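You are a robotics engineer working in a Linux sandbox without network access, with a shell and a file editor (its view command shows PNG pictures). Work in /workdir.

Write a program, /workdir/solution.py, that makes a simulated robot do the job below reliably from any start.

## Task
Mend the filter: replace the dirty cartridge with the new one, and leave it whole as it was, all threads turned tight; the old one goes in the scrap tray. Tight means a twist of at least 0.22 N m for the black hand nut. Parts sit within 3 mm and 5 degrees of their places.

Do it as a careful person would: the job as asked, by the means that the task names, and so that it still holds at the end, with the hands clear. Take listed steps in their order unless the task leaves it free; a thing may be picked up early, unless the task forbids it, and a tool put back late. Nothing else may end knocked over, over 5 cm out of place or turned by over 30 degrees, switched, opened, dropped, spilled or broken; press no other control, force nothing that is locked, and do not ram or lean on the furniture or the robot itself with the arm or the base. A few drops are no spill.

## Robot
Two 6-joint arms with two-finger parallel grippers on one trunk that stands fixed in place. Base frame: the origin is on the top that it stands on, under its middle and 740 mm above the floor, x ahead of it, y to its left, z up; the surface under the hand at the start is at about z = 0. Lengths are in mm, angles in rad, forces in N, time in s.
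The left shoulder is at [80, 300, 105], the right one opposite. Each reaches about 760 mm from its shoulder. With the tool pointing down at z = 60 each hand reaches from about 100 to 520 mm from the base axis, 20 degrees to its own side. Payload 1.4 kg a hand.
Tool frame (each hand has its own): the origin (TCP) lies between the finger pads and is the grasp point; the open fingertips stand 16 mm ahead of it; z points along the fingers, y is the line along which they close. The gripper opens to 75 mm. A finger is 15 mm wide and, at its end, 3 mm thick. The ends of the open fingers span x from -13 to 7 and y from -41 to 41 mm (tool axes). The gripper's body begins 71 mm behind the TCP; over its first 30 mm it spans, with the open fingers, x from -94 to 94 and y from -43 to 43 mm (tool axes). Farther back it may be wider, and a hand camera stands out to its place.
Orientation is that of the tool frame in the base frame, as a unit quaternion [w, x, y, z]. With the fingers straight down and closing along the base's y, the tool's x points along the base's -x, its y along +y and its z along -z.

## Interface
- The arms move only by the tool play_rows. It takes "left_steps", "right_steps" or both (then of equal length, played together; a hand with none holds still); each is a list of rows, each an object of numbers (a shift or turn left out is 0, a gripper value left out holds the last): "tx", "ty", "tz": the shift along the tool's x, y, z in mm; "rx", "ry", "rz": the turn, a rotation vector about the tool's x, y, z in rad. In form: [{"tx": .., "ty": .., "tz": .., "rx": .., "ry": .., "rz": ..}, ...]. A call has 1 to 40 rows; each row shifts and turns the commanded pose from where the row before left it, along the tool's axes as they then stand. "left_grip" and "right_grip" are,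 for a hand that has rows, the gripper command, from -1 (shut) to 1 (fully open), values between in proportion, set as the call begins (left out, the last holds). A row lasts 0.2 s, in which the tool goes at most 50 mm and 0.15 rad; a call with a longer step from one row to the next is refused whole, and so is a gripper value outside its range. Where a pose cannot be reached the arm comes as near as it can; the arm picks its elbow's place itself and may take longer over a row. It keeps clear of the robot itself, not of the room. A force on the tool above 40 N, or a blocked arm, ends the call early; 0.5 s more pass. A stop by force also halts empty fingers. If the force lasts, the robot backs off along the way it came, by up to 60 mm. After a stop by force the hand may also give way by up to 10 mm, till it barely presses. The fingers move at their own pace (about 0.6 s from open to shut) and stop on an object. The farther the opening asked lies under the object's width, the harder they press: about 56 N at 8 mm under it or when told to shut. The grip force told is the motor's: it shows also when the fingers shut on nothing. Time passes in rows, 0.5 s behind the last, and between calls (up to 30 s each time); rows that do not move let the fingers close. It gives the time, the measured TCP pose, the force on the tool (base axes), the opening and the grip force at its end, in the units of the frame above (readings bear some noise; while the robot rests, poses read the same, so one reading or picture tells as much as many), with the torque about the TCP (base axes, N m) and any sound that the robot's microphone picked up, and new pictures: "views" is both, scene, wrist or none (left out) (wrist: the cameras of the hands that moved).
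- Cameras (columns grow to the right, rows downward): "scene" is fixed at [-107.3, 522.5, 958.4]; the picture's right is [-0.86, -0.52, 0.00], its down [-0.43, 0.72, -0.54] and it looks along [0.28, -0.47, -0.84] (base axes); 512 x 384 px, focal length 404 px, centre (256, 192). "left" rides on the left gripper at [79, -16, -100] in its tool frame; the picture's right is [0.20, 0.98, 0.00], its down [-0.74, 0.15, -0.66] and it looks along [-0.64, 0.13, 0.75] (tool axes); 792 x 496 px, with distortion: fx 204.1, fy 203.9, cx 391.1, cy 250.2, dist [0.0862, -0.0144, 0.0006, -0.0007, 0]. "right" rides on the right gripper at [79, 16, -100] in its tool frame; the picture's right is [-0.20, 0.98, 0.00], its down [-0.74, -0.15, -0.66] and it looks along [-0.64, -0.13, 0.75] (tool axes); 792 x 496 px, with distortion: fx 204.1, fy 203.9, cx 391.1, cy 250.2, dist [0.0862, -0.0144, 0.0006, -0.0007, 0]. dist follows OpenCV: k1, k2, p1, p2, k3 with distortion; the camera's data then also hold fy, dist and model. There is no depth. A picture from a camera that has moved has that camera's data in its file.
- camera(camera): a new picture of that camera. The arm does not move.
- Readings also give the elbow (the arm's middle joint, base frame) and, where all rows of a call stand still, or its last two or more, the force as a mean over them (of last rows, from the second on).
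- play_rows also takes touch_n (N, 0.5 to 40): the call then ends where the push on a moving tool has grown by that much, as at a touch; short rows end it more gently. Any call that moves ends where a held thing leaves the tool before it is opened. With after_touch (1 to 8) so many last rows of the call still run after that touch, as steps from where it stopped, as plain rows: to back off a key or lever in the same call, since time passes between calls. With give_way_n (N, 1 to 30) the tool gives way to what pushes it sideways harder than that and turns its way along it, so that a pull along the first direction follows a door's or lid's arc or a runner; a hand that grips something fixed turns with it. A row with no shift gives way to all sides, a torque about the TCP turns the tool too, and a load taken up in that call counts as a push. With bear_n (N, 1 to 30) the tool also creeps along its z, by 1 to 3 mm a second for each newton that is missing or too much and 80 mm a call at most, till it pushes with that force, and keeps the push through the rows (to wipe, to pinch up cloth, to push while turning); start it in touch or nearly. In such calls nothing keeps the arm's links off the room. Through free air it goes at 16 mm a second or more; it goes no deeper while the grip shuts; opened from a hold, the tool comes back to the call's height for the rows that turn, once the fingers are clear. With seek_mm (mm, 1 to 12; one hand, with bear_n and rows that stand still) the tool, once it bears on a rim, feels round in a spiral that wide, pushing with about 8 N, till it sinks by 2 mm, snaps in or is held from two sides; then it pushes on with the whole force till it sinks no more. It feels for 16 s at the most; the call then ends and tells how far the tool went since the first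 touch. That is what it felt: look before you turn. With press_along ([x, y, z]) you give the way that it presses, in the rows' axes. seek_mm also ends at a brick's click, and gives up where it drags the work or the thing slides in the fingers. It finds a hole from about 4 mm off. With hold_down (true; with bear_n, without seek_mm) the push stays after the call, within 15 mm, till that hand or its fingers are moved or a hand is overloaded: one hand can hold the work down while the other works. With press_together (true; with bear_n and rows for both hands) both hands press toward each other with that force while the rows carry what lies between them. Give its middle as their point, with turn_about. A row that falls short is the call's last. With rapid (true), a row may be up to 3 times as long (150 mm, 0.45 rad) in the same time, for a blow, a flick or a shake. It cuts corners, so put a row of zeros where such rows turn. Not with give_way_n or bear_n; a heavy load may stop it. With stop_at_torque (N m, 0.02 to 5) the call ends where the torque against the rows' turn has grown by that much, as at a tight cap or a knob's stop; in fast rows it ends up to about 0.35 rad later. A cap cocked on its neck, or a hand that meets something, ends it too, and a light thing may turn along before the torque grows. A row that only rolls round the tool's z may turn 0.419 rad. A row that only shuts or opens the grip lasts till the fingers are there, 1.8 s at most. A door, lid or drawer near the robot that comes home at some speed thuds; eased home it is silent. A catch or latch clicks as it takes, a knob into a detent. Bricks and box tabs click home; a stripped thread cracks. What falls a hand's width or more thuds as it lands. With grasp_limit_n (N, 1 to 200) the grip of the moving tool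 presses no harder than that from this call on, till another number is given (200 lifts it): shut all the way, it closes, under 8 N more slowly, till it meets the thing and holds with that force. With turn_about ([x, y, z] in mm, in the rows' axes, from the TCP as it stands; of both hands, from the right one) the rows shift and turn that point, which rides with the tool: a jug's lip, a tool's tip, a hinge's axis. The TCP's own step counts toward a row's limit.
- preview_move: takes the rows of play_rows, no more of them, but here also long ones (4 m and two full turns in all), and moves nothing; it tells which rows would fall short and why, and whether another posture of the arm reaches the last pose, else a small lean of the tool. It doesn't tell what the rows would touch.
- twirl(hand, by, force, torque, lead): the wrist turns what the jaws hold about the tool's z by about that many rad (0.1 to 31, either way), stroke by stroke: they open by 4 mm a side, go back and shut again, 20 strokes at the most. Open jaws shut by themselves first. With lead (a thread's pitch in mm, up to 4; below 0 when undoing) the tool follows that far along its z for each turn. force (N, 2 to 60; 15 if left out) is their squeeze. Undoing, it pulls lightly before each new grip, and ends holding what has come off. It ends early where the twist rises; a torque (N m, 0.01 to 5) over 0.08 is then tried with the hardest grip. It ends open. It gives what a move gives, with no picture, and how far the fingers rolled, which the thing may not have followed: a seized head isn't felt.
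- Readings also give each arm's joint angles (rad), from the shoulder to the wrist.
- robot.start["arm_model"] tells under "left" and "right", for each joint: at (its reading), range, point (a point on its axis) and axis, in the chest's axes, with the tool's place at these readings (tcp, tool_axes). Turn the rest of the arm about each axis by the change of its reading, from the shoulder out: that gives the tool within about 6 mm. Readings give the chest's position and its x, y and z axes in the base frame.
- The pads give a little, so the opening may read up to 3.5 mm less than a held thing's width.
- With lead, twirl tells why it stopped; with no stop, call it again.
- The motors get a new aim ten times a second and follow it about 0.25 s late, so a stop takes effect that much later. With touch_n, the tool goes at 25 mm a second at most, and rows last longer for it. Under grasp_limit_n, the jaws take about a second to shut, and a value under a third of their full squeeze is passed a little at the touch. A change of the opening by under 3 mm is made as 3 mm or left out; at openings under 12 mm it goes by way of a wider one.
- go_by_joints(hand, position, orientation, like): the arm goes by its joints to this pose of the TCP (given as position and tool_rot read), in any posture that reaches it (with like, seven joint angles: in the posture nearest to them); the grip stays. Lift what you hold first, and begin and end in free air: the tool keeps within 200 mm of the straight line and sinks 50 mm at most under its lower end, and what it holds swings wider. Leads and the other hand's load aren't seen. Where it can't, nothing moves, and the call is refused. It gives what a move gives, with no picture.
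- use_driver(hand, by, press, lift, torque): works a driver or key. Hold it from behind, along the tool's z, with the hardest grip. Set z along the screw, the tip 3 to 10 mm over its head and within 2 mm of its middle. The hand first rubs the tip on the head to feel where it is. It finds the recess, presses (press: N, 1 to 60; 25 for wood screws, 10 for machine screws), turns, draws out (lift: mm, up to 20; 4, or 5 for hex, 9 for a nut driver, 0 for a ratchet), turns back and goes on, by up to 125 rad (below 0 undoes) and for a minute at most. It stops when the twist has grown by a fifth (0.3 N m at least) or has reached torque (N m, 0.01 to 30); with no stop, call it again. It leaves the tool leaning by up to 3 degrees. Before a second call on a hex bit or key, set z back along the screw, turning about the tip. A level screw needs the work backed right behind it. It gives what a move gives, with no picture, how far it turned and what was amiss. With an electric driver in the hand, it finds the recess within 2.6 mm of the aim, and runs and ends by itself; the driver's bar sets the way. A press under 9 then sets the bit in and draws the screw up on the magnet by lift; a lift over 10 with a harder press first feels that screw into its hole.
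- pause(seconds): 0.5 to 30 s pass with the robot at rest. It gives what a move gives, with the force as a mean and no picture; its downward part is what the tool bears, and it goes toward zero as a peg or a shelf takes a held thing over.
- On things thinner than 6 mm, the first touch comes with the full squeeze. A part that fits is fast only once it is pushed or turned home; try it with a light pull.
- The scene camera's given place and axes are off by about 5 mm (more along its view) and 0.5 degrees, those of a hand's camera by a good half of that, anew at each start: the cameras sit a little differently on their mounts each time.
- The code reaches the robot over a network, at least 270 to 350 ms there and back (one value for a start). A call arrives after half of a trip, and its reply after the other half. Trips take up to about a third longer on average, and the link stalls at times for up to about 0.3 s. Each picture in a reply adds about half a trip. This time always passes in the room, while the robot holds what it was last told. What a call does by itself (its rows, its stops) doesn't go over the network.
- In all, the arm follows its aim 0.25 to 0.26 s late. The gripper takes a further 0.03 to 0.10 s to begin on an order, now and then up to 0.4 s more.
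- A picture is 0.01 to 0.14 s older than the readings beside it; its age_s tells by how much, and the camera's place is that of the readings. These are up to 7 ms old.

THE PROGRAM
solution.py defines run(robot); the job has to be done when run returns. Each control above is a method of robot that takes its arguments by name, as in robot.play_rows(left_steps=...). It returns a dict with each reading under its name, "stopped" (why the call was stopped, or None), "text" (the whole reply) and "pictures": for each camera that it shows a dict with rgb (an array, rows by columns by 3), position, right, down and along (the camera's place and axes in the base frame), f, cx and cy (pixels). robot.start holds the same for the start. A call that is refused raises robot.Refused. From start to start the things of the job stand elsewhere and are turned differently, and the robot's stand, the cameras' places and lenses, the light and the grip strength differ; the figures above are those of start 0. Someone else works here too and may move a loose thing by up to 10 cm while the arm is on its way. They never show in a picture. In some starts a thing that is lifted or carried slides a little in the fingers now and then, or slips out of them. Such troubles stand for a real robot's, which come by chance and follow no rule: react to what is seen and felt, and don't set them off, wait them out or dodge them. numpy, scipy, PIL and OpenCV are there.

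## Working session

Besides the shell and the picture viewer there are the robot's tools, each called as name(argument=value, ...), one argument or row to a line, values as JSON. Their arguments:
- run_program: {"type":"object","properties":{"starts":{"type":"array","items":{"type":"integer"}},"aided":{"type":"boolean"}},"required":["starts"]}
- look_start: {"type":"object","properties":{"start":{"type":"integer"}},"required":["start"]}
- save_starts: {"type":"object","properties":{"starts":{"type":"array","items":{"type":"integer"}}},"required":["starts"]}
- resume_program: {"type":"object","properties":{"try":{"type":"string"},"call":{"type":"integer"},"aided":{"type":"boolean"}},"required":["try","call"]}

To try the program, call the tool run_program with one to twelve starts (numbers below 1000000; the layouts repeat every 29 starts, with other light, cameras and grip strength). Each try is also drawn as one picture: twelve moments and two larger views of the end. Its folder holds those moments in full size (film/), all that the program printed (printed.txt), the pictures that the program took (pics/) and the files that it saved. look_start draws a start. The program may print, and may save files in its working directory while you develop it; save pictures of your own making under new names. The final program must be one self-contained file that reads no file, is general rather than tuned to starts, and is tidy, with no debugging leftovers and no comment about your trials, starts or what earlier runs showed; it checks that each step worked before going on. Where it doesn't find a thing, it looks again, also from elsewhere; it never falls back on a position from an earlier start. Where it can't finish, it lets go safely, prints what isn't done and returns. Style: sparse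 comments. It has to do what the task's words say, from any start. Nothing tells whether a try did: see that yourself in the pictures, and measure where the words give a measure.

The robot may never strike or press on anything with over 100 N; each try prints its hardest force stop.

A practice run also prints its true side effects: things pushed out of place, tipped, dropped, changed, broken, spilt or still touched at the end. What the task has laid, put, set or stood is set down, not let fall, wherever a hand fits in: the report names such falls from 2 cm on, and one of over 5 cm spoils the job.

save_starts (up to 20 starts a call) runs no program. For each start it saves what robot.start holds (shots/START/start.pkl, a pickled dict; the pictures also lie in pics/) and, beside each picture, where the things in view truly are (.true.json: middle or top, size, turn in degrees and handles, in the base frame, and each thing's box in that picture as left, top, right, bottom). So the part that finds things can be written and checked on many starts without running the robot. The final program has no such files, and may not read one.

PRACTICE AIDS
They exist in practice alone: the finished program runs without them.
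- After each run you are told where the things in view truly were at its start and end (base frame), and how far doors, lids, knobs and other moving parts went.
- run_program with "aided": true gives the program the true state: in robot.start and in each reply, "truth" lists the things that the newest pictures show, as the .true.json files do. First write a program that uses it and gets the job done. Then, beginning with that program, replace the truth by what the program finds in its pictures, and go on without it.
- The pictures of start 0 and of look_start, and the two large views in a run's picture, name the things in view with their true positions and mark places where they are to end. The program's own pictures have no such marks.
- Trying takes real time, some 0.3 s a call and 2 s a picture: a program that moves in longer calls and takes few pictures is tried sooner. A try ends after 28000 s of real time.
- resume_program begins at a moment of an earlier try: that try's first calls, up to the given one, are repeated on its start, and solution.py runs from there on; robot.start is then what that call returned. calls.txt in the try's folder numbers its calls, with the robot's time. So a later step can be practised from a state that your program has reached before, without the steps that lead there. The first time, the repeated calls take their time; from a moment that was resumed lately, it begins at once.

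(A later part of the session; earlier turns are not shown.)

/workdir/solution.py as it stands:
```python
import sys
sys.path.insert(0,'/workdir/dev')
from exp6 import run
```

View /tmp/z.png

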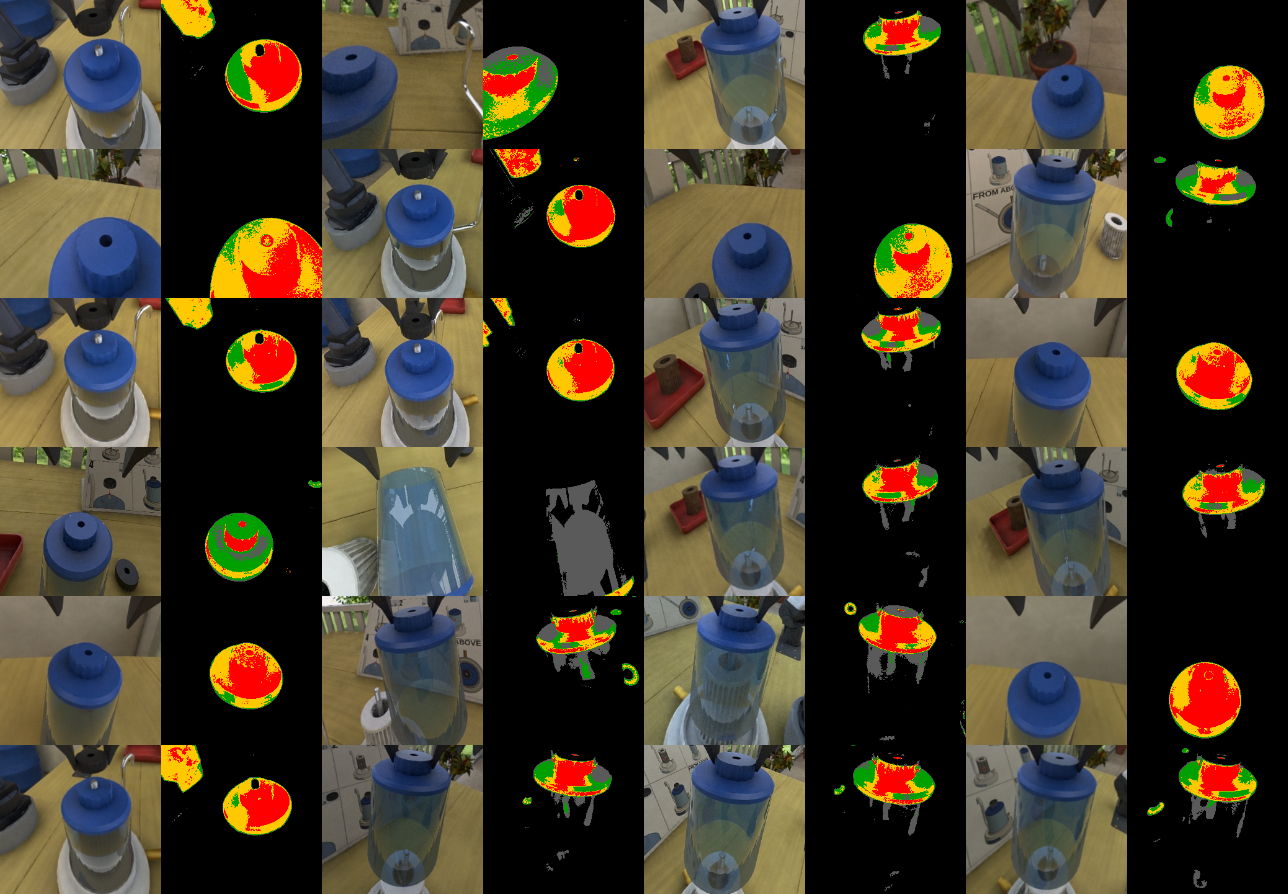

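```bash
cd /workdir && cp dev/final_031.py solution.py && wc -l solution.py dev/sol.py && cat dev/t416.py && cat /tmp/edlib.py && cat dev/stub.sh
```

```text
  1382 solution.py
  1394 dev/sol.py
  2776 total
from wrap import *
import json
from PIL import Image
Job.out='/tmp/dbg416'
def load():
    s,n,t=pickle.load(open('/workdir/runs/032_start416/ck_0.pkl','rb'))
    class R: n=0; truths={}
    s.robot=R()
    for k,a in enumerate(s.arms): a.errors=s.state[15*k:15*k+15]
    s.base.riders=[s.old]; s.nut.stand(np.array([315.,-350,0])); s.housing.tumbled=True
    return s
def view(s,n):
    arm=s.arms[1]; f=f'/workdir/runs/031_start416/pics/{n}_right.'
    p=json.load(open(f+'json')); p['rgb']=np.array(Image.open(f+'png').convert('RGB'))
    arm.reading=View(p).pose@inv(arm.mount); e=arm.errors; arm.errors=0*e; arm.joints=arm.solve(arm.reading)[0]; arm.errors=e; arm.opening=75
    s.call=lambda *a,**k:{'pictures':{'right':p}}; s.robot.n=n
    return s.picture(arm)
if __name__=='__main__':
    s=load(); arm=s.arms[1]; print(np.degrees(arm.errors[:6]))
    for n in (217,225):
        s=load(); arm=s.arms[1]; v=view(s,n); print(n,arm.pose[:3,3],np.degrees(tilt_of(arm.pose)))
        mid=arm.foot+polar(195,arm.bearing(arm.pose[:3,3]))
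        print(s.pick_out(arm,v,s.housing,mid,210,GOOD))
        s=load(); arm=s.arms[1]; v=view(s,n); s.housing.pitch=1
        for yaw in (176,-4):
            sc,p=s.search(v,s.housing,[frame((211,-233,0),UP*rad(yaw+d)) for d in range(-12,13,3)],lattice(14,14,0,2)); print(yaw,sc,p[:2,3],np.degrees(heading_of(p)))
    cv2.imwrite('/tmp/z.png',np.vstack([cv2.resize(x[20:260,250:570][::-1,::-1],None,fx=2.5,fy=2.5) for x in (v.picture['rgb'][...,::-1],np.dstack([np.clip(128+v.shades['blue']*200,0,255).astype(np.uint8)]*3))]))
s=open('/workdir/dev/sol.py').read()
def R(a,b,n=1):
    global s
    assert s.count(a)==n,(s.count(a),a)
    s=s.replace(a,b)
def between(a,b,new):
    global s
    assert s.count(a)==1,(s.count(a),a)
    i=s.index(a); j=s.index(b,i); s=s[:i]+new+s[j:]
def save(): open('/workdir/dev/sol.py','w').write(s)
printf "import sys\nsys.path.insert(0,'/workdir/dev')\nfrom ${1:-wrap} import run\n" > /workdir/solution.py
```

```bash
cd /workdir && sed -n 1,520p dev/sol.py
```

```text
"""Mend the water filter: nut and housing off, dirty cartridge to the tray, new one on, housing and nut back."""
from collections import namedtuple

import cv2
import numpy as np
from scipy.linalg import block_diag
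from scipy.ndimage import gaussian_filter1d, map_coordinates
from scipy.spatial.transform import Rotation

UP = np.array([0.0, 0.0, 1.0])
FLAT = np.array([1.0, 1.0, 0.0])
inv = np.linalg.inv
norm = np.linalg.norm
rad = np.radians


class Trouble(Exception):
    """A step did not work."""


# ---------------------------------------------------------------- geometry

def frame(shift=(0, 0, 0), turn=(0, 0, 0)):
    pose = np.eye(4)
    pose[:3, :3] = cv2.Rodrigues(np.array(turn, float))[0]
    pose[:3, 3] = shift
    return pose


def turn_of(pose):
    return Rotation.from_matrix(pose[:3, :3]).as_rotvec()


def step(start, goal):
    """Shift and turn from start to goal, in the axes of start."""
    between = inv(start) @ goal
    return np.r_[between[:3, 3], turn_of(between)]


def gap(one, other):
    """How far two poses are apart, a degree counting as 3.5 mm."""
    return norm(step(one, other) * (1, 1, 1, 200, 200, 200))


def apply(pose, points):
    return np.asarray(points, float) @ pose[:3, :3].T + pose[:3, 3]


def spin(point, angle):
    """A turn about the vertical through point."""
    return frame(point, UP * angle) @ frame(-np.asarray(point, float))


def raised(pose, height):
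    return frame(UP * height) @ pose


def aim(point, heading, tilt):
    """Tool pose with the fingers down, leaning toward heading."""
    return frame(point, UP * heading) @ frame(turn=(0, np.pi - tilt, 0))


def heading_of(pose):
    return np.arctan2(-pose[0, 1], pose[1, 1])


def tilt_of(pose):
    return np.arctan2(-pose[2, 0], -pose[2, 2])


def is_plain(tilt):
    """Whether the arm can go high and far with the tool at this lean."""
    return 0 < tilt < 0.75


def polar(radius, angle, height=0):
    return np.stack(np.broadcast_arrays(radius * np.cos(angle), radius * np.sin(angle), height), -1)


def lattice(x, y, z, spacing):
    """Points at even spacing within so far of the origin along each axis."""
    axes = [spacing * np.arange(-(n // spacing), n // spacing + 1) for n in (x, y, z)]
    return np.stack(np.meshgrid(*axes), -1).reshape(-1, 3).astype(float)


def wrap(angle, period=2 * np.pi):
    return (angle + period / 2) % period - period / 2


def outline(profile, eye, spacing):
    """Points, outward normals and tangents on the silhouette of a convex turned solid."""
    corners = np.array([(0, profile[0][1]), *profile, (0, profile[-1][1])], float)
    sides = np.diff(corners, axis=0)
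    lengths = norm(sides, axis=1)
    sides /= lengths[:, None]
    faces = np.c_[sides[:, 1], -sides[:, 0]]
    away, toward = max(np.hypot(*eye[:2]), 1e-6), np.arctan2(eye[1], eye[0])
    rows = []
    for j in range(1, len(corners) - 1):
        r, z = corners[j]
        a = np.linspace(0, 2 * np.pi, max(16, int(2 * np.pi * r / spacing)), endpoint=False)
        seen = [f[0] * (away * np.cos(a - toward) - r) + f[1] * (eye[2] - z) > 0 for f in faces[j - 1:j + 1]]
        rows += [(b, r, z, *(faces[j - 1] + faces[j]), 0, 0, 1) for b in a[seen[0] != seen[1]]]
        if j < len(corners) - 2:
            k = (r - faces[j, 1] * (eye[2] - z) / faces[j, 0]) / away
            if abs(k) < 1:
                rows += [(toward + s * np.arccos(k), *(corners[j] + sides[j] * t), *faces[j], *sides[j], 0)
                         for s in (-1, 1) for t in np.arange(spacing / 2, lengths[j] - 1, spacing)]
    a, r, z, nr, nz, tr, tz, ta = np.array(rows).reshape(-1, 8).T
    return polar(r, a, z), polar(nr, a, nz), polar(tr, a, tz) + polar(ta, a + np.pi / 2)


def crosses(points, ways, profile, margin):
    """Which of the rays from points along ways pass through a turned solid."""
    r, z = np.array(profile, float).T
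    ways = ways / norm(ways, axis=1)[:, None]
    path = points[:, None] + ways[:, None] * np.r_[1:30:1.5, 30:260:4][:, None]
    radius = np.interp(path[..., 2], np.r_[z[0] - margin, z, z[-1] + margin], np.r_[r[0], r, r[-1]] + margin, -1, -1)
    return (np.hypot(path[..., 0], path[..., 1]) < radius).any(1)


def clearance(pose, posts):
    """The least gap between the hand at pose and upright cylinders (x, y, radius, top)."""
    balls = apply(pose, HAND[:, :3])[:, None]
    aside = norm(balls[..., :2] - posts[:, :2], axis=-1) - posts[:, 2]
    over = balls[..., 2] - posts[:, 3]
    apart = np.where((aside > 0) & (over > 0), np.hypot(aside, over), np.maximum(aside, over))
    return (apart - HAND[:, 3:]).min()


# ---------------------------------------------------------------- the hand and the parts

OPEN = 75.0
# the rim of an open finger in the tool frame, and balls (x, y, z, radius) that enclose the hand
FINGER = np.array([(-40, 37.5, -34), (-6.3, 37.2, 13.1), (6, 37.3, 14), (7.5, 39.4, 12.8), (8.2, 43.7, -14.8), (8.6, 54, -40)])
FINGER_ROOT = np.array([(-55, 37.5, -72), (-55, 66, -72), (10, 66, -72), (10, 37.5, -72)])
HAND = np.array([(x, s * y, z, r) for s in (-1, 1)
                 for x, y, z, r in ((79, 16, -105, 24), (-43, 20, -95, 45), (-18, 45, -50, 25), (-2, 38, 2, 11),
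                                    (-43, 0, -160, 45), (-43, 0, -225, 45))])
TRUNK = np.array([(-10, 0, 50, 130), (-60, 0, 40, 1000)])
# the top of the spout's pipe as (radius, degrees before its mouth, height)
SPOUT = np.array([(72, 13.5, 20), (80, 10.5, 20), (88, 8, 20), (96, 6, 20), (104, 4, 21),
                  (119, 2.5, 117), (127, 2, 124), (137, 1, 127), (147, 0.5, 126), (156, 0, 121)])
TRAY = np.array([85, 70])
ROD_TOP = 152.0
CARRY = 168.0
PITCH = 1.25
TWIST = 0.38
# how far a fit may shift (mm) and lean (rad) a thing
FIXED = (0.5, 0.5, 0.5, 0.003, 0.003)
LOOSE = (15, 15, 1.5, 0.004, 0.004)
ON_ROD = (1.5, 1.5, 4, 0.02, 0.02)
ASKEW = (4, 4, 6, 0.07, 0.07)
HELD = (3, 3, 3, 0.06, 0.06)
# how well an outline has to match in a search
GOOD, FAIR = 0.62, 0.45

# a convex piece of a part as a (radius, height) profile; shade is the colour cue that marks its outline
Solid = namedtuple("Solid", "profile shade", defaults=[None])
# height of the tool over a part's foot, how far it can slide down, its width there, the squeeze,
# and the tool's leans (degrees, best first) for taking it when it stands and when it has fallen
Grip = namedtuple("Grip", "level slack width force standing fallen")


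def finger(points, sign, opening):
    return (points - (0, (OPEN - opening) / 2, 0)) * (1, sign, 1)


def hole(radius, height):
    return Solid([(radius, height - 0.01), (radius, height + 0.01)], "hole")


class Thing:
    """A turned part that stands, is held, or rides on the filter's base.

    Its pose is an upright frame under its middle, also when it has fallen over by pitch quarter turns.
    """

    def __init__(self, name, home, grip, *solids, pitches=(0, 1), period=2 * np.pi):
        self.name, self.home, self.seat, self.grip, self.own = name, home, home, grip, solids
        self.pitches, self.period = pitches, period
        self.height = max(s.profile[-1][1] for s in solids)
        self.radius = max(r for s in solids for r, _ in s.profile)
        self.pose = self.arm = self.taken = self.in_hand = None
        self.well_held = self.tumbled = False
        self.floor = self.pitch = 0
        self.riders = []

    @property
    def solids(self):
        housed = max(self.riders, key=lambda rider: rider.radius, default=None)
        return [*self.own] + [Solid([(r, z + rider.seat) for r, z in s.profile],
                                    s.shade if rider is housed or rider.seat > housed.seat else None)
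                              for rider in self.riders for s in rider.own]

    @property
    def body(self):
        """The frame of its solids within its pose."""
        middle = self.radius if self.pitch == 1 else self.height / 2
        return frame(UP * middle, (0, self.pitch * np.pi / 2, 0)) @ frame(-UP * self.height / 2)

    @property
    def place(self):
        return self.pose[:3, 3]

    @property
    def slide(self):
        """How far it has slid down in the fingers."""
        return max(0, inv(self.in_hand)[2, 3] - inv(self.taken)[2, 3])

    @property
    def lean(self):
        return tilt_of(inv(self.in_hand))

    def stand(self, place, yaw=0):
        self.pose, self.floor, self.arm = frame(place, UP * yaw), place[2], None

    def facing(self, heading, tilt):
        """The heading nearest to the given one from which the hand can take it."""
        if self.pitch != 1 or self.arm:
            return heading
        return heading + wrap(heading_of(self.pose) + np.pi * (tilt > 0) - heading, self.period)

    def grasp(self, place, heading, tilt):
        """The tool's pose for taking the thing where it stands or lies."""
        within = frame(place)
        if self.pitch == 1:
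            back = np.pi * (tilt > 0)
            within = frame(place, UP * (self.facing(heading, tilt) - back)) @ self.body
            heading, tilt = back, tilt - np.copysign(np.pi / 2, tilt)
        level = self.grip.level + 15 * (np.cos(abs(tilt) - 0.47) - 1)
        return within @ aim(polar(-np.clip(8 * np.tan(tilt), -5, 5), heading, level), heading, tilt)

    def carried(self, place, heading):
        """The tool's pose that holds the thing upright at place, as it now lies in the fingers."""
        pose = frame(place) @ inv(self.in_hand)
        return spin(place, heading - heading_of(pose)) @ pose


def cartridge(name, shade, fallen, *holes):
    return Thing(name, 30, Grip(72, 35, 55, 25, (15, 20, 25, 30, 35, 40), fallen), Solid([(28.5, 0), (28.5, 5)], shade),
                 Solid([(27.6, 5), (27.6, 85)], shade), Solid([(28.5, 85), (28.5, 90)], shade), *holes, period=np.pi)


# ---------------------------------------------------------------- pictures

class View:
    def __init__(self, picture):
        self.picture = picture  # dbg
        axes = np.array([picture[k] for k in ("right", "down", "along")]).T
        self.pose = frame(picture["position"], turn_of(axes))
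        self.focal = np.array([picture["f"], picture.get("fy", picture["f"])])
        self.centre = np.array([picture["cx"], picture["cy"]]) - 0.5
        self.lens = picture.get("dist", np.zeros(5))
        rgb = picture["rgb"].astype(np.float32)
        self.blocked = np.zeros(rgb.shape[:2], np.uint8)
        r, g, b = rgb.transpose(2, 0, 1)
        warm = (r + g) / 2
        self.wood = (b < 0.75 * warm) & (b > 0.25 * warm) & (g > 0.72 * r) & (g < 1.1 * r) & (warm > 45)
        self.red = (r > 1.45 * g) & (r > 1.25 * b) & (b > 0.7 * g) & (r > 40)
        table = np.median(rgb[self.wood], axis=0) if self.wood.sum() > 500 else np.array([175.0, 155.0, 85.0])
        light = table[:2].mean()
        self.shades = {"pale": (b - warm * table[2] / light) / light * 2,
                       "blue": (b - r) / light,
                       "dark": -rgb.max(2) / light,
                       "hole": -rgb.max(2) / light,
                       "finger": -warm / light}

    def project(self, points, pose=None):
        local = apply(inv(self.pose if pose is None else pose), points)
        depth = np.maximum(local[..., 2], 0.35 * norm(local, axis=-1))
        x, y = local[..., 0] / depth, local[..., 1] / depth
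        k1, k2, p1, p2 = self.lens[:4]
        rr = np.minimum(x * x + y * y, 4.5)
        gain = 1 + k1 * rr + k2 * rr * rr
        pixels = np.stack([x * gain + 2 * p1 * x * y + p2 * (rr + 2 * x * x),
                           y * gain + p1 * (rr + 2 * y * y) + 2 * p2 * x * y], -1) * self.focal + self.centre
        return np.where((depth > local[..., 2])[..., None], -99.0, pixels)

    def sample(self, image, pixels, order=1):
        return map_coordinates(image, [pixels[..., 1], pixels[..., 0]], order=order, mode="nearest")

    def block(self, points, pose=None):
        """Leave out of account what the hull of these points covers."""
        hull = cv2.convexHull(self.project(points, pose).round().astype(np.int32))
        cv2.fillConvexPoly(self.blocked, hull, 1)
        cv2.polylines(self.blocked, [hull], True, 1, 6)

    def shows(self, pixels):
        inside = ((pixels > 3) & (pixels < np.array(self.blocked.shape[::-1]) - 4)).all(-1)
        return inside & (self.sample(self.blocked, pixels, 0) == 0)

    def plan(self, mask, height=0):
        """A mask of the picture laid flat on the table's grid."""
        pixels = self.project(GRID + UP * height)
        return self.sample(mask, pixels, 0) & self.shows(pixels) & (norm(GRID - self.pose[:3, 3], axis=-1) < 750)

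    def across(self, points, outward, along, pose=None):
        """Pixels of outline points and the unit directions out of the outline."""
        pixels = self.project(points, pose)
        run, out = (self.project(points + 0.1 * d, pose) - pixels for d in (along, outward))
        normal = run[:, ::-1] * (1, -1) / (norm(run, axis=1)[:, None] + 1e-12)
        return pixels, normal * np.sign((normal * out).sum(1))[:, None]

    def edges(self, shade, pixels, normal, reach):
        """The strongest fall of a colour cue near each pixel, and whether there is one."""
        steps = np.arange(-reach - 1.5, reach + 1.6, 0.5)
        line = pixels[:, None] + normal[:, None] * steps[:, None]
        aside = (normal[:, ::-1] * (1, -1))[:, None]
        values = sum(self.sample(self.shades[shade], line + k * aside) for k in (-1, 0, 1)) / 3
        fall, steps = values[:, :-4] - values[:, 4:], steps[2:-2]
        best = np.clip((fall * np.exp(-0.5 * (steps / reach) ** 2)).argmax(1), 1, len(steps) - 2)
        rows = np.arange(len(pixels))
        for _ in range(2):
            best = np.clip(best + np.argmax([fall[rows, best + k] for k in (-1, 0, 1)], 0) - 1, 1, len(steps) - 2)
        before, peak, after = (fall[rows, best + k] for k in (-1, 0, 1))
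        shift = steps[best] + 0.25 * (before - after) / np.minimum(before - 2 * peak + after, -1e-9)
        found = (peak > 0.05) & (peak >= before) & (peak >= after)
        return pixels + normal * np.where(found, shift, 0)[:, None], found

    def spout_votes(self, base):
        """For each degree round the filter, how much the picture shows a gleaming pipe there."""
        angles = rad(np.arange(360)[:, None] + SPOUT[:, 1])
        lines = [self.project(base + polar(SPOUT[:, 0], angles + side / SPOUT[:, 0], SPOUT[:, 2])) for side in (-11, 0, 11)]
        one, middle, other = (self.sample(self.shades["pale"], line) for line in lines)
        seen = np.all([self.shows(line) for line in lines], 0)
        return (np.clip(middle - np.maximum(one, other) - 0.1, 0, 0.5) * seen).sum(1)


CELL = 5
GRID = np.stack(np.meshgrid(np.arange(-100, 600, CELL), np.arange(-750, 750, CELL), 0.0, indexing="ij"), -1)[:, :, 0]


# ---------------------------------------------------------------- arms

class Arm:
    JOINTS = [0, 1, 3, 4, 5, 6]

    def __init__(self, start, side):
        model = start["arm_model"][side]
        chest = frame(start["chest position"], turn_of(np.array(start["chest axes"]).T))
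        self.side = side
        self.zero, self.limits = np.array(model["at"])[self.JOINTS], np.array(model["range"])[self.JOINTS]
        self.points = apply(chest, np.array(model["point"])[self.JOINTS])
        self.axes = np.array(model["axis"])[self.JOINTS] @ chest[:3, :3].T
        self.axes /= norm(self.axes, axis=1)[:, None]
        self.tool = chest @ frame(model["tcp"], turn_of(np.array(model["tool_axes"]).T))
        self.foot = self.points[0] * FLAT
        self.outward = np.sign(self.foot[1])
        self.read(start)
        self.anchor()
        self.held = None
        self.mount = inv(self.reading) @ View(start["pictures"][side]).pose
        # six joint offsets, the shift and turn of the camera on its mount, and a shift of the whole arm
        self.errors = np.zeros(15)
        spread = np.diag(np.r_[rad([0.6, 0.6, 0.6, 4.5, 3.0, 3.0]), [2.7] * 3, rad([0.25] * 3), [3.0] * 3])
        spread[12:, :6] = -self.slopes(self.chain(self.joints))[:3] @ spread[:6, :6]
        self.doubt = spread @ spread.T

    def read(self, reply):
        def get(name):
            return np.array(reply[f"{self.side}_{name}"], float)
        self.reading = frame(get("position"), Rotation.from_quat(np.roll(get("tool_rot"), -1)).as_rotvec())
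        self.joints = get("joint angles")[self.JOINTS]
        self.force, self.moment = get("contact_force"), get("moment")
        self.opening = float(get("gripper_width"))

    def anchor(self):
        """Rows are relative, so count the next ones from where the free hand has come to rest."""
        self.ordered = self.reading

    def chain(self, joints):
        links = [np.eye(4)]
        for point, axis, angle in zip(self.points, self.axes, joints - self.zero):
            links.append(links[-1] @ frame(point, axis * angle) @ frame(-point))
        return links

    def forward(self, joints):
        return self.chain(joints)[-1] @ self.tool

    def slopes(self, links):
        axes = np.array([link[:3, :3] @ axis for link, axis in zip(links, self.axes)])
        levers = (links[-1] @ self.tool)[:3, 3] - [apply(link, point) for link, point in zip(links, self.points)]
        return np.vstack([np.cross(axes, levers).T, 200 * axes.T])

    def solve(self, pose, joints=None):
        """Motor angles that truly bring the tool to pose, and their least room to a limit."""
        if joints is None:
            joints = np.array([self.axes[0, 2] * self.bearing(pose[:3, 3]), 0.1, 1.7, 1.1, np.pi / 2, 0])
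        for _ in range(30):
            links = self.chain(joints + self.errors[:6])
            tool = frame(self.errors[12:]) @ links[-1] @ self.tool
            miss = np.r_[pose[:3, 3] - tool[:3, 3], 200 * turn_of(pose[:3, :3] @ tool[:3, :3].T)]
            if np.abs(miss).max() < 0.01:
                return joints, np.minimum(joints - self.limits[:, 0], self.limits[:, 1] - joints).min()
            slope = self.slopes(links)
            change = np.linalg.solve(slope.T @ slope + 10 * np.eye(6), slope.T @ miss)
            joints = joints + change * min(1, 0.4 / np.abs(change).max())
        return joints, -1.0

    def room(self, *poses):
        """The least room at these poses: to a joint's limit in rad, or between the hand and the robot in dm."""
        rooms = []
        for pose in poses:
            joints, room = self.solve(pose)
            links = self.chain(joints)
            shoulder, elbow = (apply(links[k], self.points[k]) for k in (1, 2))
            bones = np.r_[np.linspace(self.foot, shoulder, 6), np.linspace(shoulder, elbow, 16)]
            hand = apply(links[-1] @ self.tool, [(79, -16 * self.outward, -105), (-18, 45, -50), (-18, -45, -50)])
            rooms += [room, clearance(pose, TRUNK) / 100, *(norm(hand[:, None] - bones, axis=-1).min(1) - (67, 78, 78)) / 100]
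        return min(rooms)

    def correct(self, pose, errors=None):
        """Where the tool truly is when the motors put it at pose, in the present posture."""
        errors = self.errors if errors is None else errors
        return frame(errors[12:]) @ self.forward(self.joints + errors[:6]) @ inv(self.forward(self.joints)) @ pose

    @property
    def pose(self):
        return self.correct(self.reading)

    @property
    def goal(self):
        return self.correct(self.ordered)

    def lens_pose(self, errors):
        return frame(errors[6:9]) @ self.mount @ frame(turn=errors[9:12])

    def bearing(self, point):
        return np.arctan2(point[1] - self.foot[1], point[0] - self.foot[0])

    def distance(self, point):
        return np.hypot(point[0] - self.foot[0], point[1] - self.foot[1])

    def post(self, radius, bearing, height, tilt):
        return aim(self.foot + polar(radius, bearing, height), bearing, tilt)

    def midway(self, pose, height):
        """The same bearing and lean as pose, at a reach where the arm gets high."""
        bearing = self.bearing(pose[:3, 3])
        point = self.foot + polar(np.clip(self.distance(pose[:3, 3]), 210, 290), bearing, height)
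        return spin(point, bearing - heading_of(pose)) @ frame(point - pose[:3, 3]) @ pose

    def within_reach(self, pose, fallback):
        """Pose, or the first on the way from it to fallback that the arm can take."""
        for share in np.linspace(0, 1, 11):
            tried = pose @ frame(*np.split(step(pose, fallback) * share, 2))
            if self.room(tried) > 0.03:
                break
        return tried


class Mover:
    """Moves the arms by true poses."""

    def __init__(self, robot):
        self.robot = robot
        self.arms = [Arm(robot.start, side) for side in ("left", "right")]

    def play(self, arm, poses, **options):
        """Take the tool through poses, one row each. Returns whether it was stopped."""
        joints, orders = arm.joints, []
        for pose in poses:
            joints, room = arm.solve(pose, joints)
            if room < -0.04:
                raise Trouble(f"the {arm.side} arm cannot reach {pose[:3, 3].round()}")
            orders.append(arm.forward(joints))
        return self.order(arm, orders, **options)

    def order(self, arm, orders, grip=None, **options):
        if grip is not None:
            options[arm.side + "_grip"] = float(np.clip(2 * grip / OPEN - 1, -1, 1))
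        way, stopped = [arm.ordered], False
        for goal in orders:
            shift, turn = np.split(step(way[-1], goal), 2)
            count = 1 + int(max(norm(shift) / 48, norm(turn) / 0.145))
            way += [way[-1] @ frame(shift * k / count, turn * k / count) for k in range(1, count + 1)]
        for first in range(0, len(way) - 1, 40):
            part = way[first:first + 41]
            rows = [dict(zip(("tx", "ty", "tz", "rx", "ry", "rz"), map(float, step(a, b)))) for a, b in zip(part, part[1:])]
            reply = self.call(arm, rows, **options)
            stopped = bool(reply["stopped"]) or "out of reach" in reply["text"]
            arm.ordered = part[-1]
            if stopped:
                self.call(arm, [{}] * 2)
                arm.anchor()
                break
        self.check_fingers(arm)
        return stopped

    def check_fingers(self, arm):
        if arm.held and arm.opening < arm.held.grip.width - 6:
            thing, arm.held = arm.held, None
            thing.arm = None
            raise Trouble(f"the {thing.name} left the fingers")

    def call(self, arm, rows, **options):
        try:
            reply = self.robot.play_rows(**{arm.side + "_steps": rows}, **options)
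        except self.robot.Refused as refusal:
            raise Trouble(f"a move was refused: {refusal}")
        for each in self.arms:
            each.read(reply)
            if each.held:
                each.held.pose = each.pose @ each.held.in_hand
        return reply

    def path(self, arm, start, goal, pace):
        """Eased steps from start to goal, swinging round the arm's foot."""
        swing = wrap(arm.bearing(goal[:3, 3]) - arm.bearing(start[:3, 3]))
        near = spin(arm.foot, -swing) @ goal
        shift, turn = near[:3, 3] - start[:3, 3], turn_of(inv(start) @ near)
        length = np.hypot(norm(shift), swing * max(arm.distance(p[:3, 3]) for p in (start, goal)))
        count = int(np.ceil(max(length / pace, (norm(turn) + abs(swing)) / min(0.09, pace / 200), 1e-3)))
        even = np.arange(1, count + 1) / count
        shares = even - 0.45 * np.sin(2 * np.pi * even) / (2 * np.pi)
        poses = [spin(arm.foot, swing * t) @ frame(shift * t) @ start @ frame(turn=turn * t) for t in shares]
        if norm(turn) > 0.3 and min(arm.solve(pose)[1] for pose in poses) < -0.03:
            # the shortest turn leaves the wrist's range, so turn the way that the joints do
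            first, last = (arm.solve(pose)[0] + arm.errors[:6] for pose in (start, goal))
```

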